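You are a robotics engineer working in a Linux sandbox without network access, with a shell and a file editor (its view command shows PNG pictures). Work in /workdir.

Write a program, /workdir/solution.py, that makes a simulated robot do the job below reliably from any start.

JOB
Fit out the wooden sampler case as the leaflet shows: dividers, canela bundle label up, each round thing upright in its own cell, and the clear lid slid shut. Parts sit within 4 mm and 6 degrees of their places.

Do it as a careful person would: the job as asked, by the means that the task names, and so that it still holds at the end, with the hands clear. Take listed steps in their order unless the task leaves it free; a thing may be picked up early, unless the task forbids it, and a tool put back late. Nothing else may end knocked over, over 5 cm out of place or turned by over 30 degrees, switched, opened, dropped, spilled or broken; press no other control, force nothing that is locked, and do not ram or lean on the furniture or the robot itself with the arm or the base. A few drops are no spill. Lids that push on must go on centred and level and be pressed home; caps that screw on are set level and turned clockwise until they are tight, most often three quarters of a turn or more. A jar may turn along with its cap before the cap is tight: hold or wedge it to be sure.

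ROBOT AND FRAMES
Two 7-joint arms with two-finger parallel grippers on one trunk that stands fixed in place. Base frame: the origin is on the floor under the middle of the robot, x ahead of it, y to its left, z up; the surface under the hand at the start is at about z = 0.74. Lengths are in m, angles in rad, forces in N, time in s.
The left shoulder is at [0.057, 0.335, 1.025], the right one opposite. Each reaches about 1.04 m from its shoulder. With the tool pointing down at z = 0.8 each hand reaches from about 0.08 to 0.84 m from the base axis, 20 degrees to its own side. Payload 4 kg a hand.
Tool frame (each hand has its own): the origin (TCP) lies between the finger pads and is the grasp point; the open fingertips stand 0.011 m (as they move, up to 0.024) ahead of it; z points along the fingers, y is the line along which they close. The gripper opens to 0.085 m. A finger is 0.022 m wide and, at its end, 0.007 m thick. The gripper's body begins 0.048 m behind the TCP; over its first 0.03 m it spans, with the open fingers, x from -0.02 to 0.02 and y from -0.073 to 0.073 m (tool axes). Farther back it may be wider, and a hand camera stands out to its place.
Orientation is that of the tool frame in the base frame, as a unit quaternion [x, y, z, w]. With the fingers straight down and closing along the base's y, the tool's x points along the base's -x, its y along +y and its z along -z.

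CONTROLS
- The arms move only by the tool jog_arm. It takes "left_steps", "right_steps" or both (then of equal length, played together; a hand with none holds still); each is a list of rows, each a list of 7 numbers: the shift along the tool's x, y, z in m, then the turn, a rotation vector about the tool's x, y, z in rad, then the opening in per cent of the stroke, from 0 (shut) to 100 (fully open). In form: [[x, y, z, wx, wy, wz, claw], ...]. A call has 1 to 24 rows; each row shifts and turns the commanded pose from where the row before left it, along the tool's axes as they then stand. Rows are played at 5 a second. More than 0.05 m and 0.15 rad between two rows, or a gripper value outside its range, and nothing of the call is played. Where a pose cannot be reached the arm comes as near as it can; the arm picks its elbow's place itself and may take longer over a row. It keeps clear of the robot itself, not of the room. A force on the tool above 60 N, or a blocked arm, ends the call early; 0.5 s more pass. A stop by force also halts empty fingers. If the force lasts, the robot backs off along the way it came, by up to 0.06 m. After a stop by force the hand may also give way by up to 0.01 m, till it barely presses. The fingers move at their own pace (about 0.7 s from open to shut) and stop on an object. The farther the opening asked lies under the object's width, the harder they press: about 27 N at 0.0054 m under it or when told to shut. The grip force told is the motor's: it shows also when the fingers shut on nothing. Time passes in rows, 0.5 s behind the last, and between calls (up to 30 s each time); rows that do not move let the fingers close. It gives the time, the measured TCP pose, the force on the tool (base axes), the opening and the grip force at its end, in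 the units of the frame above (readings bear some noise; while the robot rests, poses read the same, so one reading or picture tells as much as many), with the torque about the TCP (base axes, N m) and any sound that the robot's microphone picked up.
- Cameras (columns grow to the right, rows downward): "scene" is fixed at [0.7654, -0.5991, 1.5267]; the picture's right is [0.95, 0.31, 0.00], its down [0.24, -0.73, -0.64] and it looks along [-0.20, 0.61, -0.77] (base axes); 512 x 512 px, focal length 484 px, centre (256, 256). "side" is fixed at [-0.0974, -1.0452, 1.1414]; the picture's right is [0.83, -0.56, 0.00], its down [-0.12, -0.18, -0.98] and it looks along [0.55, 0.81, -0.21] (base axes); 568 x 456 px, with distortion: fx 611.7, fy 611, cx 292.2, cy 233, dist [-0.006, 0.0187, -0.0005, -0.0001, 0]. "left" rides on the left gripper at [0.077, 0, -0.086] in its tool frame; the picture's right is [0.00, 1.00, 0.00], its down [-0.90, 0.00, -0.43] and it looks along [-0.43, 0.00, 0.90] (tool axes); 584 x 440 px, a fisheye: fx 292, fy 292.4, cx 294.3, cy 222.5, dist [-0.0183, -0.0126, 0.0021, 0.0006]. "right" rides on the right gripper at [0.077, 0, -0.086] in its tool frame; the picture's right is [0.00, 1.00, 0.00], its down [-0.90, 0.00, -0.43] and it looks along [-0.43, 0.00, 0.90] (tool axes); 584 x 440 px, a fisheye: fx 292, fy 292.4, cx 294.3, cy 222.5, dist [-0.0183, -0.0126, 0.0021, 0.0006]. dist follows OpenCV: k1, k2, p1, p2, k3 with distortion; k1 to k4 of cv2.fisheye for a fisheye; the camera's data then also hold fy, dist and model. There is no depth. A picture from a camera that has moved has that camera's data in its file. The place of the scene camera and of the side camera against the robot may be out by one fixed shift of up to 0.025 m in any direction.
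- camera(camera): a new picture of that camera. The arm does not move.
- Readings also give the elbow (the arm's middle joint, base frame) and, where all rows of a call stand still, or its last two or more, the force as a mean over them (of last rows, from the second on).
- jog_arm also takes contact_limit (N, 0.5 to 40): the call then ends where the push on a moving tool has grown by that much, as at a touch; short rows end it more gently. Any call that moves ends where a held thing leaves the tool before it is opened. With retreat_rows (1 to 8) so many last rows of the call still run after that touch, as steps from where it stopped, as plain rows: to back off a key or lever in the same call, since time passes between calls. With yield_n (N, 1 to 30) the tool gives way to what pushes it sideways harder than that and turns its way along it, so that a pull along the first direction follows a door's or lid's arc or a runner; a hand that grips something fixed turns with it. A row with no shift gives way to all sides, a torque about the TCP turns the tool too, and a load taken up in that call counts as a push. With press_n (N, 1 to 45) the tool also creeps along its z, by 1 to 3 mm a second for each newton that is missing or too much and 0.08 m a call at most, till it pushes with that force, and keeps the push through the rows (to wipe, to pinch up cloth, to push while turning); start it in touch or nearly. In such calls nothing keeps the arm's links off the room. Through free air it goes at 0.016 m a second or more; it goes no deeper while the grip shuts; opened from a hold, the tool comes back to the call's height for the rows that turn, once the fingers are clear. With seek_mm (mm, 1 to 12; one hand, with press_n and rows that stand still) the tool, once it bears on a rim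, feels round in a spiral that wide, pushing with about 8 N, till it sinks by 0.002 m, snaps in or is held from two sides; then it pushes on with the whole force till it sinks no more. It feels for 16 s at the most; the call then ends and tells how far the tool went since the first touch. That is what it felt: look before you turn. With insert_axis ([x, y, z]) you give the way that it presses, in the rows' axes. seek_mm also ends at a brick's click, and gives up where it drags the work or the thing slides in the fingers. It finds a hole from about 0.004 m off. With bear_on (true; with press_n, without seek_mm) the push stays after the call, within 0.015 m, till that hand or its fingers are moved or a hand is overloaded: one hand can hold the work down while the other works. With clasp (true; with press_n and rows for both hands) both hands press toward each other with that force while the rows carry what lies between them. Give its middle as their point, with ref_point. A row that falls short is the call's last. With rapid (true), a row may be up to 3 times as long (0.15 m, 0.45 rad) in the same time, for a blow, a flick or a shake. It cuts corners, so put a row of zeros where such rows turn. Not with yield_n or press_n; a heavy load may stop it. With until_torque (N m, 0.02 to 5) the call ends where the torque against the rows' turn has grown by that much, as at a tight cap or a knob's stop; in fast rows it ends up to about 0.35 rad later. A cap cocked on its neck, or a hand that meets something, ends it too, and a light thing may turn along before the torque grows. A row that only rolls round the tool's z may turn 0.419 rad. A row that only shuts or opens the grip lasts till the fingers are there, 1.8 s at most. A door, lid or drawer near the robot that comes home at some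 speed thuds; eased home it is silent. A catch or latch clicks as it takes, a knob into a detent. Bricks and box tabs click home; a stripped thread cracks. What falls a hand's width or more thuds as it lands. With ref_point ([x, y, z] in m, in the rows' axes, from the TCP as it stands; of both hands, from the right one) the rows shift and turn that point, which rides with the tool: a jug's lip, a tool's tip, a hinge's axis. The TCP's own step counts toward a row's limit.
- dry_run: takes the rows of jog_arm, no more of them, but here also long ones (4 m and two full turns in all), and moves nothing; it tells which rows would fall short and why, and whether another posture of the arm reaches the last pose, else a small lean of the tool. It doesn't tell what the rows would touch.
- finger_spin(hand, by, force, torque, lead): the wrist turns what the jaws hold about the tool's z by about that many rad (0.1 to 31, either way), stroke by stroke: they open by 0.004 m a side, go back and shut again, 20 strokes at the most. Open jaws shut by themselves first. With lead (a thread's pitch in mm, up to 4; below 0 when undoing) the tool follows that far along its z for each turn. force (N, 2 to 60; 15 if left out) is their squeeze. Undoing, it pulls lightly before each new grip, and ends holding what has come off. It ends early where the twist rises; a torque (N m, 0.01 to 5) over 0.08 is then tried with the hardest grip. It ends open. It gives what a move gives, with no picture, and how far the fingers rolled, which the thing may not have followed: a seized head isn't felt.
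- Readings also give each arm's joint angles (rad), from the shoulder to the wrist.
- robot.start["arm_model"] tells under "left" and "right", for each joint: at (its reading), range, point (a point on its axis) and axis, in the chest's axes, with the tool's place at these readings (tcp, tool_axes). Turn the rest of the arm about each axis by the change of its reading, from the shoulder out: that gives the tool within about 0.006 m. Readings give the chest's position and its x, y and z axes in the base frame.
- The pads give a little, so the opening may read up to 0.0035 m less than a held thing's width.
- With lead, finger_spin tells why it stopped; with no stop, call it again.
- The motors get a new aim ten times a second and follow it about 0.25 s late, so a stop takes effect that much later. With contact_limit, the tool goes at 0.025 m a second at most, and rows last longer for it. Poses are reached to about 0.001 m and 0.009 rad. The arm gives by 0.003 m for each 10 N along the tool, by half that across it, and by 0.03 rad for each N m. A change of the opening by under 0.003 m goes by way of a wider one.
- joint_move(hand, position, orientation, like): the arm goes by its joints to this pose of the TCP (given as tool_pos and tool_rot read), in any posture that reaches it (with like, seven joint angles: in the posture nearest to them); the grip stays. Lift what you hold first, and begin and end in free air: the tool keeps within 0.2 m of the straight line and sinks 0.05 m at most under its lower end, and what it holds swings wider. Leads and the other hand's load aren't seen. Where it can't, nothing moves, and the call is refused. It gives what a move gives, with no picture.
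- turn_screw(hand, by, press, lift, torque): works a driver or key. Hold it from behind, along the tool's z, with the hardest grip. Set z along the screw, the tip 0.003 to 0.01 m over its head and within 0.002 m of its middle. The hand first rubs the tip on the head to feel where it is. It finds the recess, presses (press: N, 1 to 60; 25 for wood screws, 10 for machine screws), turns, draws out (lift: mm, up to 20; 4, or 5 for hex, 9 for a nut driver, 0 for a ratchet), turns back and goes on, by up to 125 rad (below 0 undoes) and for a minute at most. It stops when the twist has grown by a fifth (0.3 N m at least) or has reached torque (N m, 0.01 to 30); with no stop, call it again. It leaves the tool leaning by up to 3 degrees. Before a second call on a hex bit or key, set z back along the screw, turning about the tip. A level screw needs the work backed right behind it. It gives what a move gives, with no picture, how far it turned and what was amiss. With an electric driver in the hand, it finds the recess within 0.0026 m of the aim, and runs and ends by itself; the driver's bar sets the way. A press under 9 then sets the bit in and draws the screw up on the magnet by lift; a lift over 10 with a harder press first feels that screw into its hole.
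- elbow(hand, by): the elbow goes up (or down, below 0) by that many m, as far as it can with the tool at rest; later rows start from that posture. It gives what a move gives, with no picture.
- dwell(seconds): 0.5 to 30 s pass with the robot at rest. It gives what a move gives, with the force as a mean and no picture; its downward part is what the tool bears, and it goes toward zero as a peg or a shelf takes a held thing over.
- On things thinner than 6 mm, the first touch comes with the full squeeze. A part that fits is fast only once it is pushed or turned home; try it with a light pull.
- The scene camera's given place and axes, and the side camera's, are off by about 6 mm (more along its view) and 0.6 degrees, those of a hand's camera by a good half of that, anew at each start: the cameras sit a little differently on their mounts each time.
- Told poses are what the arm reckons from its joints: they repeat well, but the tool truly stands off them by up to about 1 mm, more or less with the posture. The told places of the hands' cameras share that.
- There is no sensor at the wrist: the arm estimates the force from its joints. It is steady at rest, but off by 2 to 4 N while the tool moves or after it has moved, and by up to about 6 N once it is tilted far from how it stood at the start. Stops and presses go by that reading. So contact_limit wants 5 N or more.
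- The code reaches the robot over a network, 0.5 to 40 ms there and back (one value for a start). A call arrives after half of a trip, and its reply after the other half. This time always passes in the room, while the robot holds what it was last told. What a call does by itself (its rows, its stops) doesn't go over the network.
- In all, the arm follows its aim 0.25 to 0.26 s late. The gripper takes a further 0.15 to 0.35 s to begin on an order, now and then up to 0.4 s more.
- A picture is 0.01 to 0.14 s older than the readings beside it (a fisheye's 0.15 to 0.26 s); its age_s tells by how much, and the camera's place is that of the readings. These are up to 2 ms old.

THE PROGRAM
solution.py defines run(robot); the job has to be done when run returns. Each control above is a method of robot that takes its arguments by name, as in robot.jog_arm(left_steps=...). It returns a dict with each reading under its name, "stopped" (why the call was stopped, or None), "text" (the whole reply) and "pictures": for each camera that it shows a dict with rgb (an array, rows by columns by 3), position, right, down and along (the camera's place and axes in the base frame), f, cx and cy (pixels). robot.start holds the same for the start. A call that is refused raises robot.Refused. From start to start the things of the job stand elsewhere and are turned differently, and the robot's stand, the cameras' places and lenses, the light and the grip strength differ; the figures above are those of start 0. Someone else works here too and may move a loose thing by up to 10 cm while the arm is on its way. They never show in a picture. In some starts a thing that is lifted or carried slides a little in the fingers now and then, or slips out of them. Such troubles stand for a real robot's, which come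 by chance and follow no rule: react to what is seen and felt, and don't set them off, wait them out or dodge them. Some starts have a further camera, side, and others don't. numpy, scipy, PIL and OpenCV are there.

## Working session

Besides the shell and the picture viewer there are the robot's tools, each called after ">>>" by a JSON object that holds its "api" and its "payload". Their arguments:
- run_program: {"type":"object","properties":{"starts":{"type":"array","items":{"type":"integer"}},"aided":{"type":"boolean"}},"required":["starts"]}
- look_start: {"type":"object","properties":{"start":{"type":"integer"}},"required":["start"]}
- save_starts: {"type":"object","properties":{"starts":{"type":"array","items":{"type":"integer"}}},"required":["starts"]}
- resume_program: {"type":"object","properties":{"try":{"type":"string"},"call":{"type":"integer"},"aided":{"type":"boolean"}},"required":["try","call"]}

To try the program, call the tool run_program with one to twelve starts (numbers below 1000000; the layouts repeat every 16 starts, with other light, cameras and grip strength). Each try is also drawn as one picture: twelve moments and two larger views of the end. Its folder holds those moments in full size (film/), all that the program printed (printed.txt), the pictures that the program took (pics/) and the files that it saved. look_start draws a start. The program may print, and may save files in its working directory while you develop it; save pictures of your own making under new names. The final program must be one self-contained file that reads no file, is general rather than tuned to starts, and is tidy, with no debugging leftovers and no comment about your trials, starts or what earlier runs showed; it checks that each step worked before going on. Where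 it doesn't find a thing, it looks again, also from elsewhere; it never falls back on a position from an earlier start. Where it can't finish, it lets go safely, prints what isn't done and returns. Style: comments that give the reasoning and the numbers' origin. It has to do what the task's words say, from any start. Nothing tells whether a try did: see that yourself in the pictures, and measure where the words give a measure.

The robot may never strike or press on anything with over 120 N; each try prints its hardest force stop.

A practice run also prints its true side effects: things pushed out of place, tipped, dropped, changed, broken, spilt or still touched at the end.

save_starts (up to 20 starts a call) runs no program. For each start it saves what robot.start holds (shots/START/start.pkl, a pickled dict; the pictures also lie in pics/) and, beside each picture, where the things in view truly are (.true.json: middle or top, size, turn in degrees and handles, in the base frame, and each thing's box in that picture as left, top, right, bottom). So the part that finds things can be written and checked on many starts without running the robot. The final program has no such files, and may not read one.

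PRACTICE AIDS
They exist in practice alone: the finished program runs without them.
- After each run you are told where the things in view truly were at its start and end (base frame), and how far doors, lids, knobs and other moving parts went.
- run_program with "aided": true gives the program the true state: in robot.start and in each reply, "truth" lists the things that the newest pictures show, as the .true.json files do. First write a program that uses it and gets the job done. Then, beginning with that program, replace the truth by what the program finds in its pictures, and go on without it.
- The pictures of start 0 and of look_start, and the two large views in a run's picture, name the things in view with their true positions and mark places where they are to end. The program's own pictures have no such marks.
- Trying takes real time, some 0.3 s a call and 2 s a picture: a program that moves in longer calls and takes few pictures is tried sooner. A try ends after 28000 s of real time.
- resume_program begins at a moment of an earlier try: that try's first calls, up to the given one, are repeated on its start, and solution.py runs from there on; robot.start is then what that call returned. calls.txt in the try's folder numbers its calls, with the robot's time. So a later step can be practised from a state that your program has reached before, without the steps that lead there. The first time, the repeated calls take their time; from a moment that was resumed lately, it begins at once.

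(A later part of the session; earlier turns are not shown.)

View /workdir/runs/031_start209/film.png

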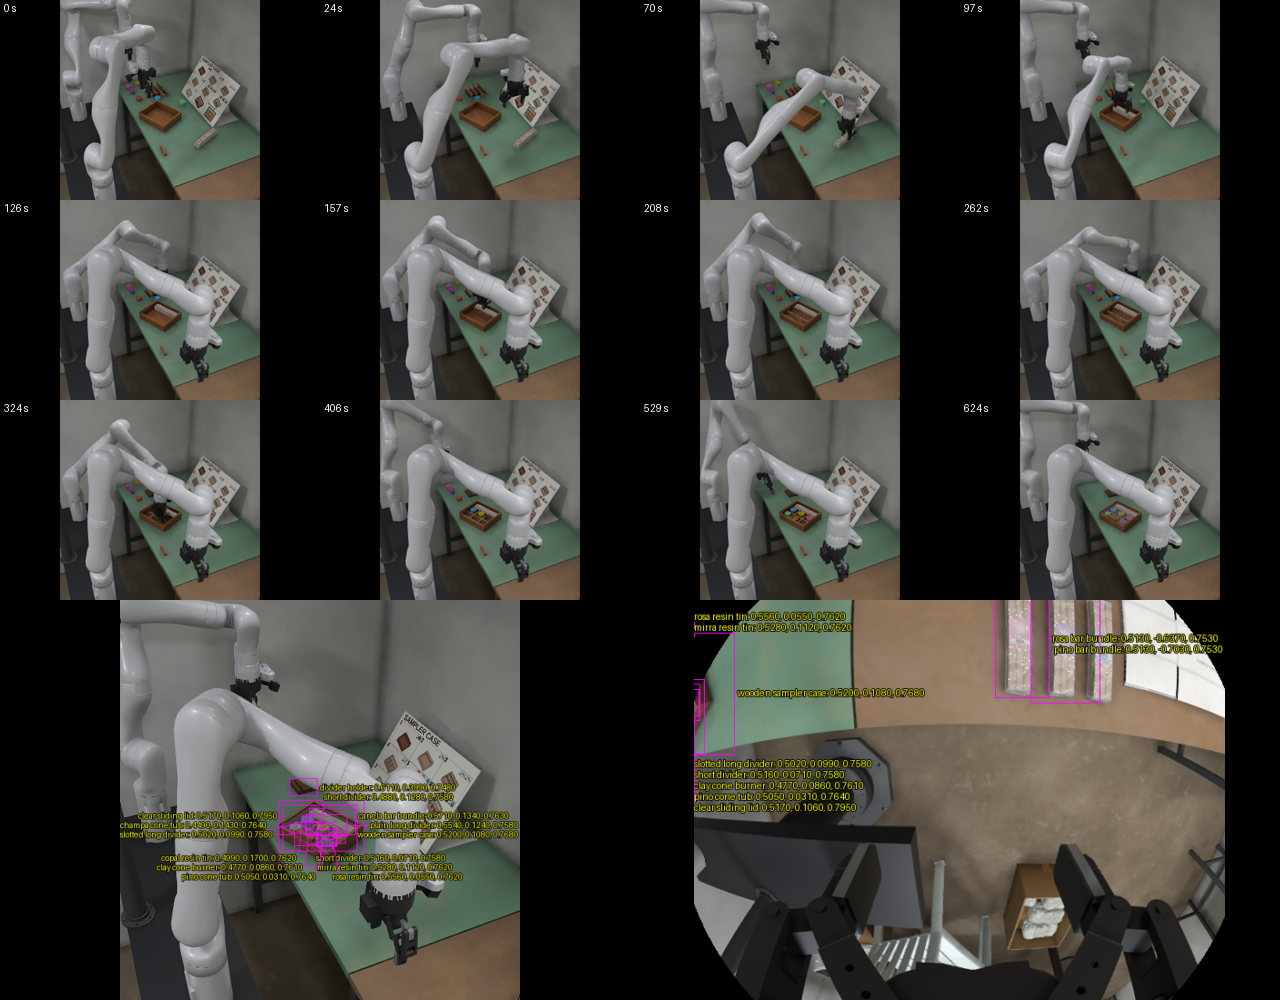

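View /workdir/runs/031_start214/film.png

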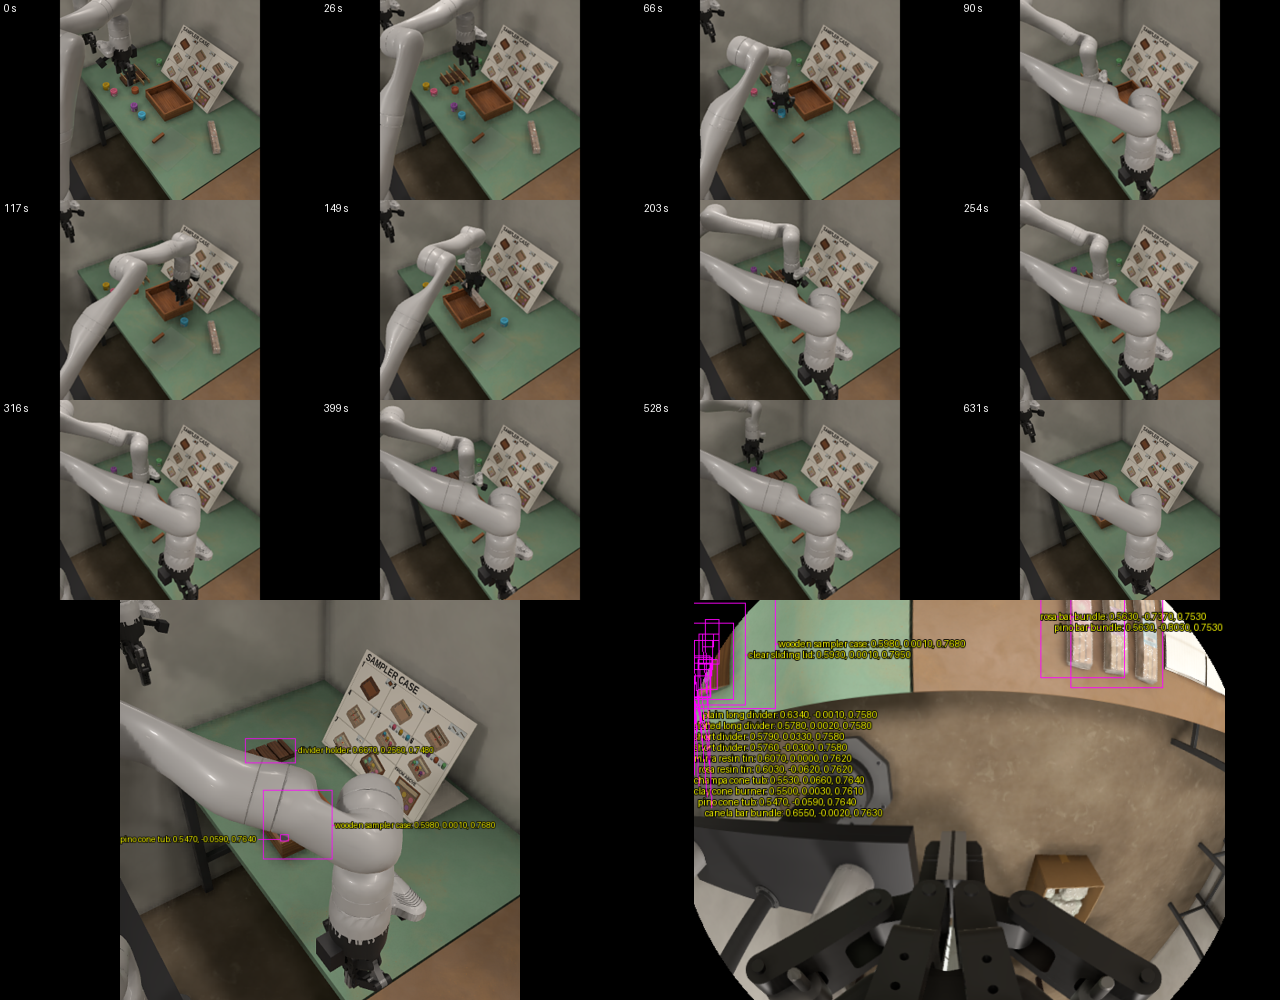

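>>> {"api": "run_program", "payload": {"starts": [216,217,218,219,220,221,222,223]}}

```text
start 216: the program ran to its end; ended at 539 s after 306 calls; force stops 0; side effects: none; picture: runs/032_start216/film.png
truly, at the start (base frame, m): wooden sampler case middle [0.661, 0.054, 0.768], turned -14.0 degrees; plain long divider middle [0.731, 0.345, 0.76], turned -84.0 degrees; slotted long divider middle [0.695, 0.341, 0.76], turned -84.0 degrees; short divider middle [0.659, 0.338, 0.76], turned -84.0 degrees; short divider middle [0.624, 0.334, 0.76], turned -84.0 degrees; copal resin tin middle [0.532, 0.299, 0.756], turned 63.0 degrees; mirra resin tin middle [0.493, 0.196, 0.756], turned 141.0 degrees; rosa resin tin middle [0.636, 0.5, 0.756], turned 150.0 degrees; champa cone tub middle [0.471, 0.076, 0.758], turned 88.0 degrees; clay cone burner middle [0.563, 0.23, 0.755], turned 118.0 degrees; pino cone tub middle [0.739, 0.198, 0.758], turned 0.0 degrees; canela bar bundle middle [0.796, -0.247, 0.757], turned -177.0 degrees; clear sliding lid middle [0.596, -0.23, 0.749], turned 131.0 degrees; divider holder middle [0.677, 0.34, 0.748], turned -84.0 degrees
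truly, at the end (base frame, m): wooden sampler case middle [0.598, 0.03, 0.768], turned -13.0 degrees; plain long divider middle [0.606, 0.066, 0.758], turned -13.0 degrees; slotted long divider middle [0.594, 0.01, 0.758], turned -13.0 degrees; short divider middle [0.563, 0.017, 0.758], turned -103.0 degrees; short divider middle [0.625, 0.003, 0.758], turned -103.0 degrees; copal resin tin middle [0.539, 0.052, 0.762], turned 21.0 degrees; mirra resin tin middle [0.601, 0.038, 0.762], turned 68.0 degrees; rosa resin tin middle [0.663, 0.023, 0.762], turned 52.0 degrees; champa cone tub middle [0.526, -0.003, 0.764], turned -39.0 degrees; clay cone burner middle [0.588, -0.017, 0.761], turned 62.0 degrees; pino cone tub middle [0.65, -0.031, 0.764], turned -50.0 degrees; canela bar bundle middle [0.612, 0.086, 0.763], turned 77.0 degrees; clear sliding lid middle [0.598, 0.026, 0.795], turned -13.0 degrees; rosa bar bundle middle [0.563, -0.687, 0.753], turned -90.0 degrees; pino bar bundle middle [0.563, -0.753, 0.753], turned -90.0 degrees; divider holder middle [0.677, 0.34, 0.748], turned -84.0 degrees
The case is fitted out and shut.

start 217: the program ran to its end; ended at 605 s after 330 calls; force stops 0; side effects: none; picture: runs/032_start217/film.png
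truly, at the start (base frame, m): wooden sampler case middle [0.593, 0.042, 0.768], turned -100.0 degrees; plain long divider middle [0.666, 0.302, 0.76], turned -102.0 degrees; slotted long divider middle [0.631, 0.309, 0.76], turned -102.0 degrees; short divider middle [0.596, 0.317, 0.76], turned -102.0 degrees; short divider middle [0.561, 0.324, 0.76], turned -102.0 degrees; copal resin tin middle [0.517, 0.484, 0.756], turned -166.0 degrees; mirra resin tin middle [0.479, 0.217, 0.756], turned -107.0 degrees; rosa resin tin middle [0.436, 0.126, 0.756], turned -94.0 degrees; champa cone tub middle [0.462, 0.358, 0.758], turned -9.0 degrees; clay cone burner middle [0.609, 0.443, 0.755], turned 77.0 degrees; pino cone tub middle [0.415, 0.013, 0.758], turned 172.0 degrees; canela bar bundle middle [0.677, -0.314, 0.757], turned 67.0 degrees; clear sliding lid middle [0.474, -0.217, 0.749], turned -99.0 degrees; divider holder middle [0.613, 0.313, 0.748], turned -102.0 degrees; leaflet middle [0.816, 0.04, 0.873], turned -89.0 degrees
truly, at the end (base frame, m): wooden sampler case middle [0.589, 0.038, 0.768], turned -100.0 degrees; plain long divider middle [0.626, 0.031, 0.758], turned 80.0 degrees; slotted long divider middle [0.57, 0.042, 0.758], turned 80.0 degrees; short divider middle [0.575, 0.073, 0.758], turned 170.0 degrees; short divider middle [0.565, 0.01, 0.758], turned 170.0 degrees; copal resin tin middle [0.609, 0.099, 0.762], turned 126.0 degrees; mirra resin tin middle [0.598, 0.037, 0.762], turned -126.0 degrees; rosa resin tin middle [0.586, -0.026, 0.762], turned -125.0 degrees; champa cone tub middle [0.553, 0.109, 0.764], turned -56.0 degrees; clay cone burner middle [0.541, 0.047, 0.761], turned 30.0 degrees; pino cone tub middle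 [0.532, -0.015, 0.764], turned -129.0 degrees; canela bar bundle middle [0.646, 0.028, 0.763], turned 170.0 degrees; clear sliding lid middle [0.585, 0.039, 0.795], turned -100.0 degrees; rosa bar bundle middle [0.463, -0.687, 0.753], turned -90.0 degrees; pino bar bundle middle [0.463, -0.753, 0.753], turned -90.0 degrees; divider holder middle [0.614, 0.312, 0.748], turned -102.0 degrees
Setback: the canela bundle has slipped out.
The case is fitted out and shut.

start 218: the program ran to its end; ended at 528 s after 301 calls; force stops 0; side effects: none; picture: runs/032_start218/film.png
truly, at the start (base frame, m): wooden sampler case middle [0.635, 0.075, 0.768], turned -178.0 degrees; plain long divider middle [0.732, 0.348, 0.76], turned -91.0 degrees; slotted long divider middle [0.696, 0.349, 0.76], turned -91.0 degrees; short divider middle [0.66, 0.349, 0.76], turned -91.0 degrees; short divider middle [0.624, 0.35, 0.76], turned -91.0 degrees; copal resin tin middle [0.474, 0.229, 0.756], turned -40.0 degrees; mirra resin tin middle [0.593, 0.22, 0.756], turned 106.0 degrees; rosa resin tin middle [0.442, 0.402, 0.756], turned -142.0 degrees; champa cone tub middle [0.722, 0.515, 0.758], turned 128.0 degrees; clay cone burner middle [0.474, 0.564, 0.755], turned 56.0 degrees; pino cone tub middle [0.552, 0.466, 0.758], turned -88.0 degrees; canela bar bundle middle [0.694, -0.153, 0.757], turned -17.0 degrees; clear sliding lid middle [0.504, -0.156, 0.749], turned -92.0 degrees; divider holder middle [0.678, 0.349, 0.748], turned -91.0 degrees
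truly, at the end (base frame, m): wooden sampler case middle [0.636, 0.078, 0.768], turned -178.0 degrees; plain long divider middle [0.637, 0.04, 0.758], turned -178.0 degrees; slotted long divider middle [0.635, 0.097, 0.758], turned -178.0 degrees; short divider middle [0.666, 0.099, 0.758], turned 92.0 degrees; short divider middle [0.603, 0.096, 0.758], turned 92.0 degrees; copal resin tin middle [0.699, 0.071, 0.762], turned -55.0 degrees; mirra resin tin middle [0.636, 0.069, 0.762], turned 154.0 degrees; rosa resin tin middle [0.572, 0.066, 0.762], turned 179.0 degrees; champa cone tub middle [0.697, 0.127, 0.764], turned 170.0 degrees; clay cone burner middle [0.635, 0.126, 0.761], turned 30.0 degrees; pino cone tub middle [0.572, 0.123, 0.764], turned -152.0 degrees; canela bar bundle middle [0.637, 0.019, 0.763], turned -88.0 degrees; clear sliding lid middle [0.636, 0.082, 0.795], turned -178.0 degrees; rosa bar bundle middle [0.513, -0.637, 0.753], turned -90.0 degrees; pino bar bundle middle [0.513, -0.703, 0.753], turned -90.0 degrees; copal bar bundle middle [0.513, -0.769, 0.753], turned -90.0 degrees
The case is fitted out and shut.

start 219: the program ran to its end; ended at 510 s after 295 calls; force stops 0; side effects: none; picture: runs/032_start219/film.png
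truly, at the start (base frame, m): wooden sampler case middle [0.66, 0.043, 0.768], turned -180.0 degrees; plain long divider middle [0.721, 0.266, 0.76], turned -104.0 degrees; slotted long divider middle [0.686, 0.275, 0.76], turned -104.0 degrees; short divider middle [0.651, 0.284, 0.76], turned -104.0 degrees; short divider middle [0.616, 0.293, 0.76], turned -104.0 degrees; copal resin tin middle [0.451, 0.424, 0.756], turned 127.0 degrees; mirra resin tin middle [0.424, 0.262, 0.756], turned -127.0 degrees; rosa resin tin middle [0.568, 0.469, 0.756], turned 96.0 degrees; champa cone tub middle [0.467, -0.002, 0.758], turned 85.0 degrees; clay cone burner middle [0.423, 0.34, 0.755], turned 8.0 degrees; pino cone tub middle [0.536, 0.199, 0.758], turned -76.0 degrees; canela bar bundle middle [0.7, -0.319, 0.757], turned 157.0 degrees; clear sliding lid middle [0.492, -0.227, 0.749], turned 88.0 degrees; divider holder middle [0.669, 0.279, 0.748], turned -104.0 degrees
truly, at the end (base frame, m): wooden sampler case middle [0.657, 0.041, 0.768], turned -179.0 degrees; plain long divider middle [0.658, 0.003, 0.758], turned -180.0 degrees; slotted long divider middle [0.657, 0.061, 0.758], turned -180.0 degrees; short divider middle [0.689, 0.061, 0.758], turned 90.0 degrees; short divider middle [0.626, 0.061, 0.758], turned 91.0 degrees; copal resin tin middle [0.721, 0.031, 0.762], turned 94.0 degrees; mirra resin tin middle [0.657, 0.032, 0.762], turned -111.0 degrees; rosa resin tin middle [0.593, 0.032, 0.762], turned -144.0 degrees; champa cone tub middle [0.72, 0.089, 0.764], turned 99.0 degrees; clay cone burner middle [0.658, 0.09, 0.761], turned -51.0 degrees; pino cone tub middle [0.594, 0.087, 0.764], turned -98.0 degrees; canela bar bundle middle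 [0.658, -0.018, 0.763], turned 90.0 degrees; clear sliding lid middle [0.657, 0.045, 0.795], turned -179.0 degrees; rosa bar bundle middle [0.513, -0.737, 0.753], turned -90.0 degrees; pino bar bundle middle [0.513, -0.803, 0.753], turned -90.0 degrees; divider holder middle [0.669, 0.279, 0.748], turned -104.0 degrees
The case is fitted out and shut.

start 220: the program ran to its end; ended at 541 s after 316 calls; force stops 0; side effects: none; picture: runs/032_start220/film.png
truly, at the start (base frame, m): wooden sampler case middle [0.613, -0.014, 0.768], turned 93.0 degrees; plain long divider middle [0.643, 0.303, 0.76], turned -89.0 degrees; slotted long divider middle [0.607, 0.302, 0.76], turned -89.0 degrees; short divider middle [0.571, 0.302, 0.76], turned -89.0 degrees; short divider middle [0.535, 0.302, 0.76], turned -89.0 degrees; copal resin tin middle [0.435, 0.315, 0.756], turned -47.0 degrees; mirra resin tin middle [0.523, 0.405, 0.756], turned 116.0 degrees; rosa resin tin middle [0.423, -0.008, 0.756], turned -33.0 degrees; champa cone tub middle [0.606, 0.158, 0.758], turned -71.0 degrees; clay cone burner middle [0.499, 0.188, 0.755], turned 15.0 degrees; pino cone tub middle [0.357, 0.107, 0.758], turned -45.0 degrees; canela bar bundle middle [0.653, -0.304, 0.757], turned -17.0 degrees; clear sliding lid middle [0.481, -0.32, 0.749], turned -70.0 degrees; divider holder middle [0.589, 0.302, 0.748], turned -89.0 degrees; leaflet middle [0.834, 0.013, 0.873], turned -90.0 degrees
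truly, at the end (base frame, m): wooden sampler case middle [0.574, -0.014, 0.768], turned 4.0 degrees; plain long divider middle [0.572, 0.023, 0.758], turned -176.0 degrees; slotted long divider middle [0.576, -0.034, 0.758], turned -176.0 degrees; short divider middle [0.545, -0.036, 0.758], turned -87.0 degrees; short divider middle [0.607, -0.032, 0.758], turned -86.0 degrees; copal resin tin middle [0.512, -0.009, 0.762], turned 176.0 degrees; mirra resin tin middle [0.574, -0.005, 0.762], turned -52.0 degrees; rosa resin tin middle [0.638, -0.001, 0.762], turned -129.0 degrees; champa cone tub middle [0.518, -0.069, 0.764], turned -148.0 degrees; clay cone burner middle [0.581, -0.064, 0.761], turned -84.0 degrees; pino cone tub middle [0.641, -0.057, 0.764], turned -152.0 degrees; canela bar bundle middle [0.571, 0.044, 0.763], turned -86.0 degrees; clear sliding lid middle [0.575, -0.018, 0.795], turned 4.0 degrees; rosa bar bundle middle [0.463, -0.737, 0.753], turned -90.0 degrees; divider holder middle [0.589, 0.302, 0.748], turned -89.0 degrees; pino bar bundle middle [0.463, -0.803, 0.753], turned -90.0 degrees
The case is fitted out and shut.

start 221: the program ran to its end; ended at 549 s after 302 calls; force stops 0; side effects: none; picture: runs/032_start221/film.png
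truly, at the start (base frame, m): wooden sampler case middle [0.651, 0.054, 0.768], turned -89.0 degrees; plain long divider middle [0.803, 0.288, 0.76], turned -112.0 degrees; slotted long divider middle [0.77, 0.301, 0.76], turned -112.0 degrees; short divider middle [0.736, 0.315, 0.76], turned -112.0 degrees; short divider middle [0.703, 0.328, 0.76], turned -112.0 degrees; copal resin tin middle [0.499, 0.48, 0.756], turned 139.0 degrees; mirra resin tin middle [0.575, 0.234, 0.756], turned 140.0 degrees; rosa resin tin middle [0.434, -0.007, 0.756], turned 87.0 degrees; champa cone tub middle [0.431, 0.114, 0.758], turned -20.0 degrees; clay cone burner middle [0.569, 0.365, 0.755], turned -5.0 degrees; pino cone tub middle [0.468, 0.052, 0.758], turned 83.0 degrees; canela bar bundle middle [0.675, -0.317, 0.757], turned 10.0 degrees; clear sliding lid middle [0.48, -0.174, 0.749], turned -7.0 degrees; divider holder middle [0.753, 0.308, 0.748], turned -112.0 degrees
truly, at the end (base frame, m): wooden sampler case middle [0.585, 0.023, 0.768], turned -90.0 degrees; plain long divider middle [0.622, 0.023, 0.758], turned 90.0 degrees; slotted long divider middle [0.565, 0.023, 0.758], turned 90.0 degrees; short divider middle [0.565, 0.055, 0.758], turned 180.0 degrees; short divider middle [0.565, -0.008, 0.758], turned -180.0 degrees; copal resin tin middle [0.594, 0.087, 0.762], turned 83.0 degrees; mirra resin tin middle [0.593, 0.024, 0.762], turned 123.0 degrees; rosa resin tin middle [0.594, -0.041, 0.762], turned 111.0 degrees; champa cone tub middle [0.537, 0.086, 0.764], turned -44.0 degrees; clay cone burner middle [0.536, 0.024, 0.761], turned -36.0 degrees; pino cone tub middle [0.538, -0.04, 0.764], turned -61.0 degrees; canela bar bundle middle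 [0.643, 0.023, 0.763], turned -180.0 degrees; clear sliding lid middle [0.581, 0.023, 0.795], turned -90.0 degrees; rosa bar bundle middle [0.513, -0.687, 0.753], turned -90.0 degrees; pino bar bundle middle [0.513, -0.753, 0.753], turned -90.0 degrees; copal bar bundle middle [0.513, -0.819, 0.753], turned -90.0 degrees
The case is fitted out and shut.

start 222: the program ran to its end; ended at 562 s after 307 calls; force stops 0; side effects: none; picture: runs/032_start222/film.png
truly, at the start (base frame, m): wooden sampler case middle [0.564, 0.063, 0.768], turned -179.0 degrees; plain long divider middle [0.631, 0.255, 0.76], turned -111.0 degrees; slotted long divider middle [0.597, 0.268, 0.76], turned -111.0 degrees; short divider middle [0.564, 0.28, 0.76], turned -111.0 degrees; short divider middle [0.53, 0.293, 0.76], turned -111.0 degrees; copal resin tin middle [0.454, 0.208, 0.756], turned -129.0 degrees; mirra resin tin middle [0.415, 0.078, 0.756], turned 79.0 degrees; rosa resin tin middle [0.426, 0.296, 0.756], turned -50.0 degrees; champa cone tub middle [0.336, 0.356, 0.758], turned -168.0 degrees; clay cone burner middle [0.355, 0.12, 0.755], turned -179.0 degrees; pino cone tub middle [0.494, -0.079, 0.758], turned -130.0 degrees; canela bar bundle middle [0.584, -0.232, 0.757], turned 173.0 degrees; clear sliding lid middle [0.405, -0.236, 0.749], turned 179.0 degrees; divider holder middle [0.58, 0.274, 0.748], turned -111.0 degrees; leaflet middle [0.784, 0.013, 0.873], turned -90.0 degrees
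truly, at the end (base frame, m): wooden sampler case middle [0.562, 0.063, 0.768], turned -179.0 degrees; plain long divider middle [0.563, 0.026, 0.758], turned -179.0 degrees; slotted long divider middle [0.561, 0.083, 0.758], turned -179.0 degrees; short divider middle [0.593, 0.084, 0.758], turned 91.0 degrees; short divider middle [0.529, 0.083, 0.758], turned 91.0 degrees; copal resin tin middle [0.625, 0.056, 0.762], turned -95.0 degrees; mirra resin tin middle [0.562, 0.055, 0.762], turned -8.0 degrees; rosa resin tin middle [0.498, 0.054, 0.762], turned -75.0 degrees; champa cone tub middle [0.623, 0.113, 0.764], turned 65.0 degrees; clay cone burner middle [0.56, 0.112, 0.761], turned 150.0 degrees; pino cone tub middle [0.498, 0.11, 0.764], turned -60.0 degrees; canela bar bundle middle [0.563, 0.005, 0.763], turned 91.0 degrees; clear sliding lid middle [0.561, 0.068, 0.795], turned -179.0 degrees; rosa bar bundle middle [0.413, -0.737, 0.753], turned -90.0 degrees; divider holder middle [0.58, 0.274, 0.748], turned -111.0 degrees; pino bar bundle middle [0.413, -0.803, 0.753], turned -90.0 degrees
Setback: the lid has slipped out.
The case is fitted out and shut.

start 223: the program ran to its end; ended at 567 s after 320 calls; force stops 0; side effects: none; picture: runs/032_start223/film.png
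truly, at the start (base frame, m): wooden sampler case middle [0.658, 0.079, 0.768], turned 74.0 degrees; plain long divider middle [0.711, 0.305, 0.76], turned -105.0 degrees; slotted long divider middle [0.677, 0.315, 0.76], turned -105.0 degrees; short divider middle [0.642, 0.324, 0.76], turned -105.0 degrees; short divider middle [0.607, 0.334, 0.76], turned -105.0 degrees; copal resin tin middle [0.448, -0.039, 0.756], turned -128.0 degrees; mirra resin tin middle [0.535, 0.411, 0.756], turned -56.0 degrees; rosa resin tin middle [0.501, 0.332, 0.756], turned -174.0 degrees; champa cone tub middle [0.514, 0.234, 0.758], turned -2.0 degrees; clay cone burner middle [0.46, 0.483, 0.755], turned -99.0 degrees; pino cone tub middle [0.508, 0.072, 0.758], turned 100.0 degrees; canela bar bundle middle [0.708, -0.155, 0.757], turned 178.0 degrees; clear sliding lid middle [0.524, -0.27, 0.749], turned -37.0 degrees; divider holder middle [0.659, 0.32, 0.748], turned -105.0 degrees
truly, at the end (base frame, m): wooden sampler case middle [0.6, 0.025, 0.768], turned 14.0 degrees; plain long divider middle [0.59, 0.061, 0.758], turned 14.0 degrees; slotted long divider middle [0.605, 0.006, 0.758], turned 15.0 degrees; short divider middle [0.574, -0.002, 0.758], turned 104.0 degrees; short divider middle [0.636, 0.014, 0.758], turned 104.0 degrees; copal resin tin middle [0.537, 0.017, 0.762], turned 151.0 degrees; mirra resin tin middle [0.598, 0.033, 0.762], turned -154.0 degrees; rosa resin tin middle [0.659, 0.05, 0.762], turned 60.0 degrees; champa cone tub middle [0.554, -0.039, 0.764], turned -99.0 degrees; clay cone burner middle [0.614, -0.024, 0.761], turned 165.0 degrees; pino cone tub middle [0.673, -0.005, 0.764], turned 96.0 degrees; canela bar bundle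 middle [0.586, 0.081, 0.763], turned 105.0 degrees; clear sliding lid middle [0.601, 0.021, 0.795], turned 14.0 degrees; rosa bar bundle middle [0.513, -0.687, 0.753], turned -90.0 degrees; pino bar bundle middle [0.513, -0.753, 0.753], turned -90.0 degrees; divider holder middle [0.658, 0.32, 0.748], turned -105.0 degrees
The case is fitted out and shut.
```

```bash
cd /workdir; python3 /tmp/chk.py <<'E'
216: wooden sampler case middle [0.598, 0.03, 0.768], turned -13.0 degrees; plain long divider middle [0.606, 0.066, 0.758], turned -13.0 degrees; slotted long divider middle [0.594, 0.01, 0.758], turned -13.0 degrees; short divider middle [0.563, 0.017, 0.758], turned -103.0 degrees; short divider middle [0.625, 0.003, 0.758], turned -103.0 degrees; copal resin tin middle [0.539, 0.052, 0.762], turned 21.0 degrees; mirra resin tin middle [0.601, 0.038, 0.762], turned 68.0 degrees; rosa resin tin middle [0.663, 0.023, 0.762], turned 52.0 degrees; champa cone tub middle [0.526, -0.003, 0.764], turned -39.0 degrees; clay cone burner middle [0.588, -0.017, 0.761], turned 62.0 degrees; pino cone tub middle [0.65, -0.031, 0.764], turned -50.0 degrees; canela bar bundle middle [0.612, 0.086, 0.763], turned 77.0 degrees; clear sliding lid middle [0.598, 0.026, 0.795], turned -13.0 degrees
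217: wooden sampler case middle [0.589, 0.038, 0.768], turned -100.0 degrees; plain long divider middle [0.626, 0.031, 0.758], turned 80.0 degrees; slotted long divider middle [0.57, 0.042, 0.758], turned 80.0 degrees; short divider middle [0.575, 0.073, 0.758], turned 170.0 degrees; short divider middle [0.565, 0.01, 0.758], turned 170.0 degrees; copal resin tin middle [0.609, 0.099, 0.762], turned 126.0 degrees; mirra resin tin middle [0.598, 0.037, 0.762], turned -126.0 degrees; rosa resin tin middle [0.586, -0.026, 0.762], turned -125.0 degrees; champa cone tub middle [0.553, 0.109, 0.764], turned -56.0 degrees; clay cone burner middle [0.541, 0.047, 0.761], turned 30.0 degrees; pino cone tub middle [0.532, -0.015, 0.764], turned -129.0 degrees; canela bar bundle middle [0.646, 0.028, 0.763], turned 170.0 degrees; clear sliding lid middle [0.585, 0.039, 0.795], turned -100.0 degrees
218: wooden sampler case middle [0.636, 0.078, 0.768], turned -178.0 degrees; plain long divider middle [0.637, 0.04, 0.758], turned -178.0 degrees; slotted long divider middle [0.635, 0.097, 0.758], turned -178.0 degrees; short divider middle [0.666, 0.099, 0.758], turned 92.0 degrees; short divider middle [0.603, 0.096, 0.758], turned 92.0 degrees; copal resin tin middle [0.699, 0.071, 0.762], turned -55.0 degrees; mirra resin tin middle [0.636, 0.069, 0.762], turned 154.0 degrees; rosa resin tin middle [0.572, 0.066, 0.762], turned 179.0 degrees; champa cone tub middle [0.697, 0.127, 0.764], turned 170.0 degrees; clay cone burner middle [0.635, 0.126, 0.761], turned 30.0 degrees; pino cone tub middle [0.572, 0.123, 0.764], turned -152.0 degrees; canela bar bundle middle [0.637, 0.019, 0.763], turned -88.0 degrees; clear sliding lid middle [0.636, 0.082, 0.795], turned -178.0 degrees
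219: wooden sampler case middle [0.657, 0.041, 0.768], turned -179.0 degrees; plain long divider middle [0.658, 0.003, 0.758], turned -180.0 degrees; slotted long divider middle [0.657, 0.061, 0.758], turned -180.0 degrees; short divider middle [0.689, 0.061, 0.758], turned 90.0 degrees; short divider middle [0.626, 0.061, 0.758], turned 91.0 degrees; copal resin tin middle [0.721, 0.031, 0.762], turned 94.0 degrees; mirra resin tin middle [0.657, 0.032, 0.762], turned -111.0 degrees; rosa resin tin middle [0.593, 0.032, 0.762], turned -144.0 degrees; champa cone tub middle [0.72, 0.089, 0.764], turned 99.0 degrees; clay cone burner middle [0.658, 0.09, 0.761], turned -51.0 degrees; pino cone tub middle [0.594, 0.087, 0.764], turned -98.0 degrees; canela bar bundle middle [0.658, -0.018, 0.763], turned 90.0 degrees; clear sliding lid middle [0.657, 0.045, 0.795], turned -179.0 degrees
220: wooden sampler case middle [0.574, -0.014, 0.768], turned 4.0 degrees; plain long divider middle [0.572, 0.023, 0.758], turned -176.0 degrees; slotted long divider middle [0.576, -0.034, 0.758], turned -176.0 degrees; short divider middle [0.545, -0.036, 0.758], turned -87.0 degrees; short divider middle [0.607, -0.032, 0.758], turned -86.0 degrees; copal resin tin middle [0.512, -0.009, 0.762], turned 176.0 degrees; mirra resin tin middle [0.574, -0.005, 0.762], turned -52.0 degrees; rosa resin tin middle [0.638, -0.001, 0.762], turned -129.0 degrees; champa cone tub middle [0.518, -0.069, 0.764], turned -148.0 degrees; clay cone burner middle [0.581, -0.064, 0.761], turned -84.0 degrees; pino cone tub middle [0.641, -0.057, 0.764], turned -152.0 degrees; canela bar bundle middle [0.571, 0.044, 0.763], turned -86.0 degrees; clear sliding lid middle [0.575, -0.018, 0.795], turned 4.0 degrees
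221: wooden sampler case middle [0.585, 0.023, 0.768], turned -90.0 degrees; plain long divider middle [0.622, 0.023, 0.758], turned 90.0 degrees; slotted long divider middle [0.565, 0.023, 0.758], turned 90.0 degrees; short divider middle [0.565, 0.055, 0.758], turned 180.0 degrees; short divider middle [0.565, -0.008, 0.758], turned -180.0 degrees; copal resin tin middle [0.594, 0.087, 0.762], turned 83.0 degrees; mirra resin tin middle [0.593, 0.024, 0.762], turned 123.0 degrees; rosa resin tin middle [0.594, -0.041, 0.762], turned 111.0 degrees; champa cone tub middle [0.537, 0.086, 0.764], turned -44.0 degrees; clay cone burner middle [0.536, 0.024, 0.761], turned -36.0 degrees; pino cone tub middle [0.538, -0.04, 0.764], turned -61.0 degrees; canela bar bundle middle [0.643, 0.023, 0.763], turned -180.0 degrees; clear sliding lid middle [0.581, 0.023, 0.795], turned -90.0 degrees
222: wooden sampler case middle [0.562, 0.063, 0.768], turned -179.0 degrees; plain long divider middle [0.563, 0.026, 0.758], turned -179.0 degrees; slotted long divider middle [0.561, 0.083, 0.758], turned -179.0 degrees; short divider middle [0.593, 0.084, 0.758], turned 91.0 degrees; short divider middle [0.529, 0.083, 0.758], turned 91.0 degrees; copal resin tin middle [0.625, 0.056, 0.762], turned -95.0 degrees; mirra resin tin middle [0.562, 0.055, 0.762], turned -8.0 degrees; rosa resin tin middle [0.498, 0.054, 0.762], turned -75.0 degrees; champa cone tub middle [0.623, 0.113, 0.764], turned 65.0 degrees; clay cone burner middle [0.56, 0.112, 0.761], turned 150.0 degrees; pino cone tub middle [0.498, 0.11, 0.764], turned -60.0 degrees; canela bar bundle middle [0.563, 0.005, 0.763], turned 91.0 degrees; clear sliding lid middle [0.561, 0.068, 0.795], turned -179.0 degrees
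223: wooden sampler case middle [0.6, 0.025, 0.768], turned 14.0 degrees; plain long divider middle [0.59, 0.061, 0.758], turned 14.0 degrees; slotted long divider middle [0.605, 0.006, 0.758], turned 15.0 degrees; short divider middle [0.574, -0.002, 0.758], turned 104.0 degrees; short divider middle [0.636, 0.014, 0.758], turned 104.0 degrees; copal resin tin middle [0.537, 0.017, 0.762], turned 151.0 degrees; mirra resin tin middle [0.598, 0.033, 0.762], turned -154.0 degrees; rosa resin tin middle [0.659, 0.05, 0.762], turned 60.0 degrees; champa cone tub middle [0.554, -0.039, 0.764], turned -99.0 degrees; clay cone burner middle [0.614, -0.024, 0.761], turned 165.0 degrees; pino cone tub middle [0.673, -0.005, 0.764], turned 96.0 degrees; canela bar bundle middle [0.586, 0.081, 0.763], turned 105.0 degrees; clear sliding lid middle [0.601, 0.021, 0.795], turned 14.0 degrees
E
ls runs/032_start217/pics | wc -l; ls runs/032_start217/pics | tail -8
```

```text
216 12 max d 1.8 (rosa resin tin) max dz 0 max da 0 0.4 0.6 0.7 0.8 0.9 1.1 1.8 0.6 0.9 1.3 1.1 0.9
217 12 max d 2.0 (pino cone tub) max dz 0 max da 0 0.7 1.2 0.5 1.2 0.7 0.8 0.4 0.8 0.6 2.0 0.1 0.3
218 12 max d 1.8 (champa cone tub) max dz 0 max da 0 0.9 1.4 0.9 1.1 0.9 0.6 1.7 1.8 0.8 1.6 1.5 0.1
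219 12 max d 2.7 (copal resin tin) max dz 0 max da 1 0.9 0.5 0.9 1.1 2.7 0.5 1.0 1.7 1.9 1.8 1.0 0.1
220 12 max d 4.4 (champa cone tub) max dz 0 max da 1 0.6 0.7 1.1 0.3 2.0 0.8 1.5 4.4 4.0 1.1 1.1 0.7
221 12 max d 1.5 (pino cone tub) max dz 0 max da 0 0.2 0.4 0.4 0.6 0.9 1.1 0.9 0.6 1.1 1.5 0.0 0.0
222 12 max d 1.5 (champa cone tub) max dz 0 max da 0 0.4 0.8 0.5 1.2 0.6 0.5 1.0 1.5 1.3 0.4 0.0 1.4
223 12 max d 4.0 (champa cone tub) max dz 0 max da 1 1.0 0.8 0.2 0.9 1.0 0.3 1.5 4.0 3.0 1.8 0.3 0.1
172
358_right.json
358_right.png
361_right.json
361_right.png
363_right.json
363_right.png
368_right.json
368_right.png
```

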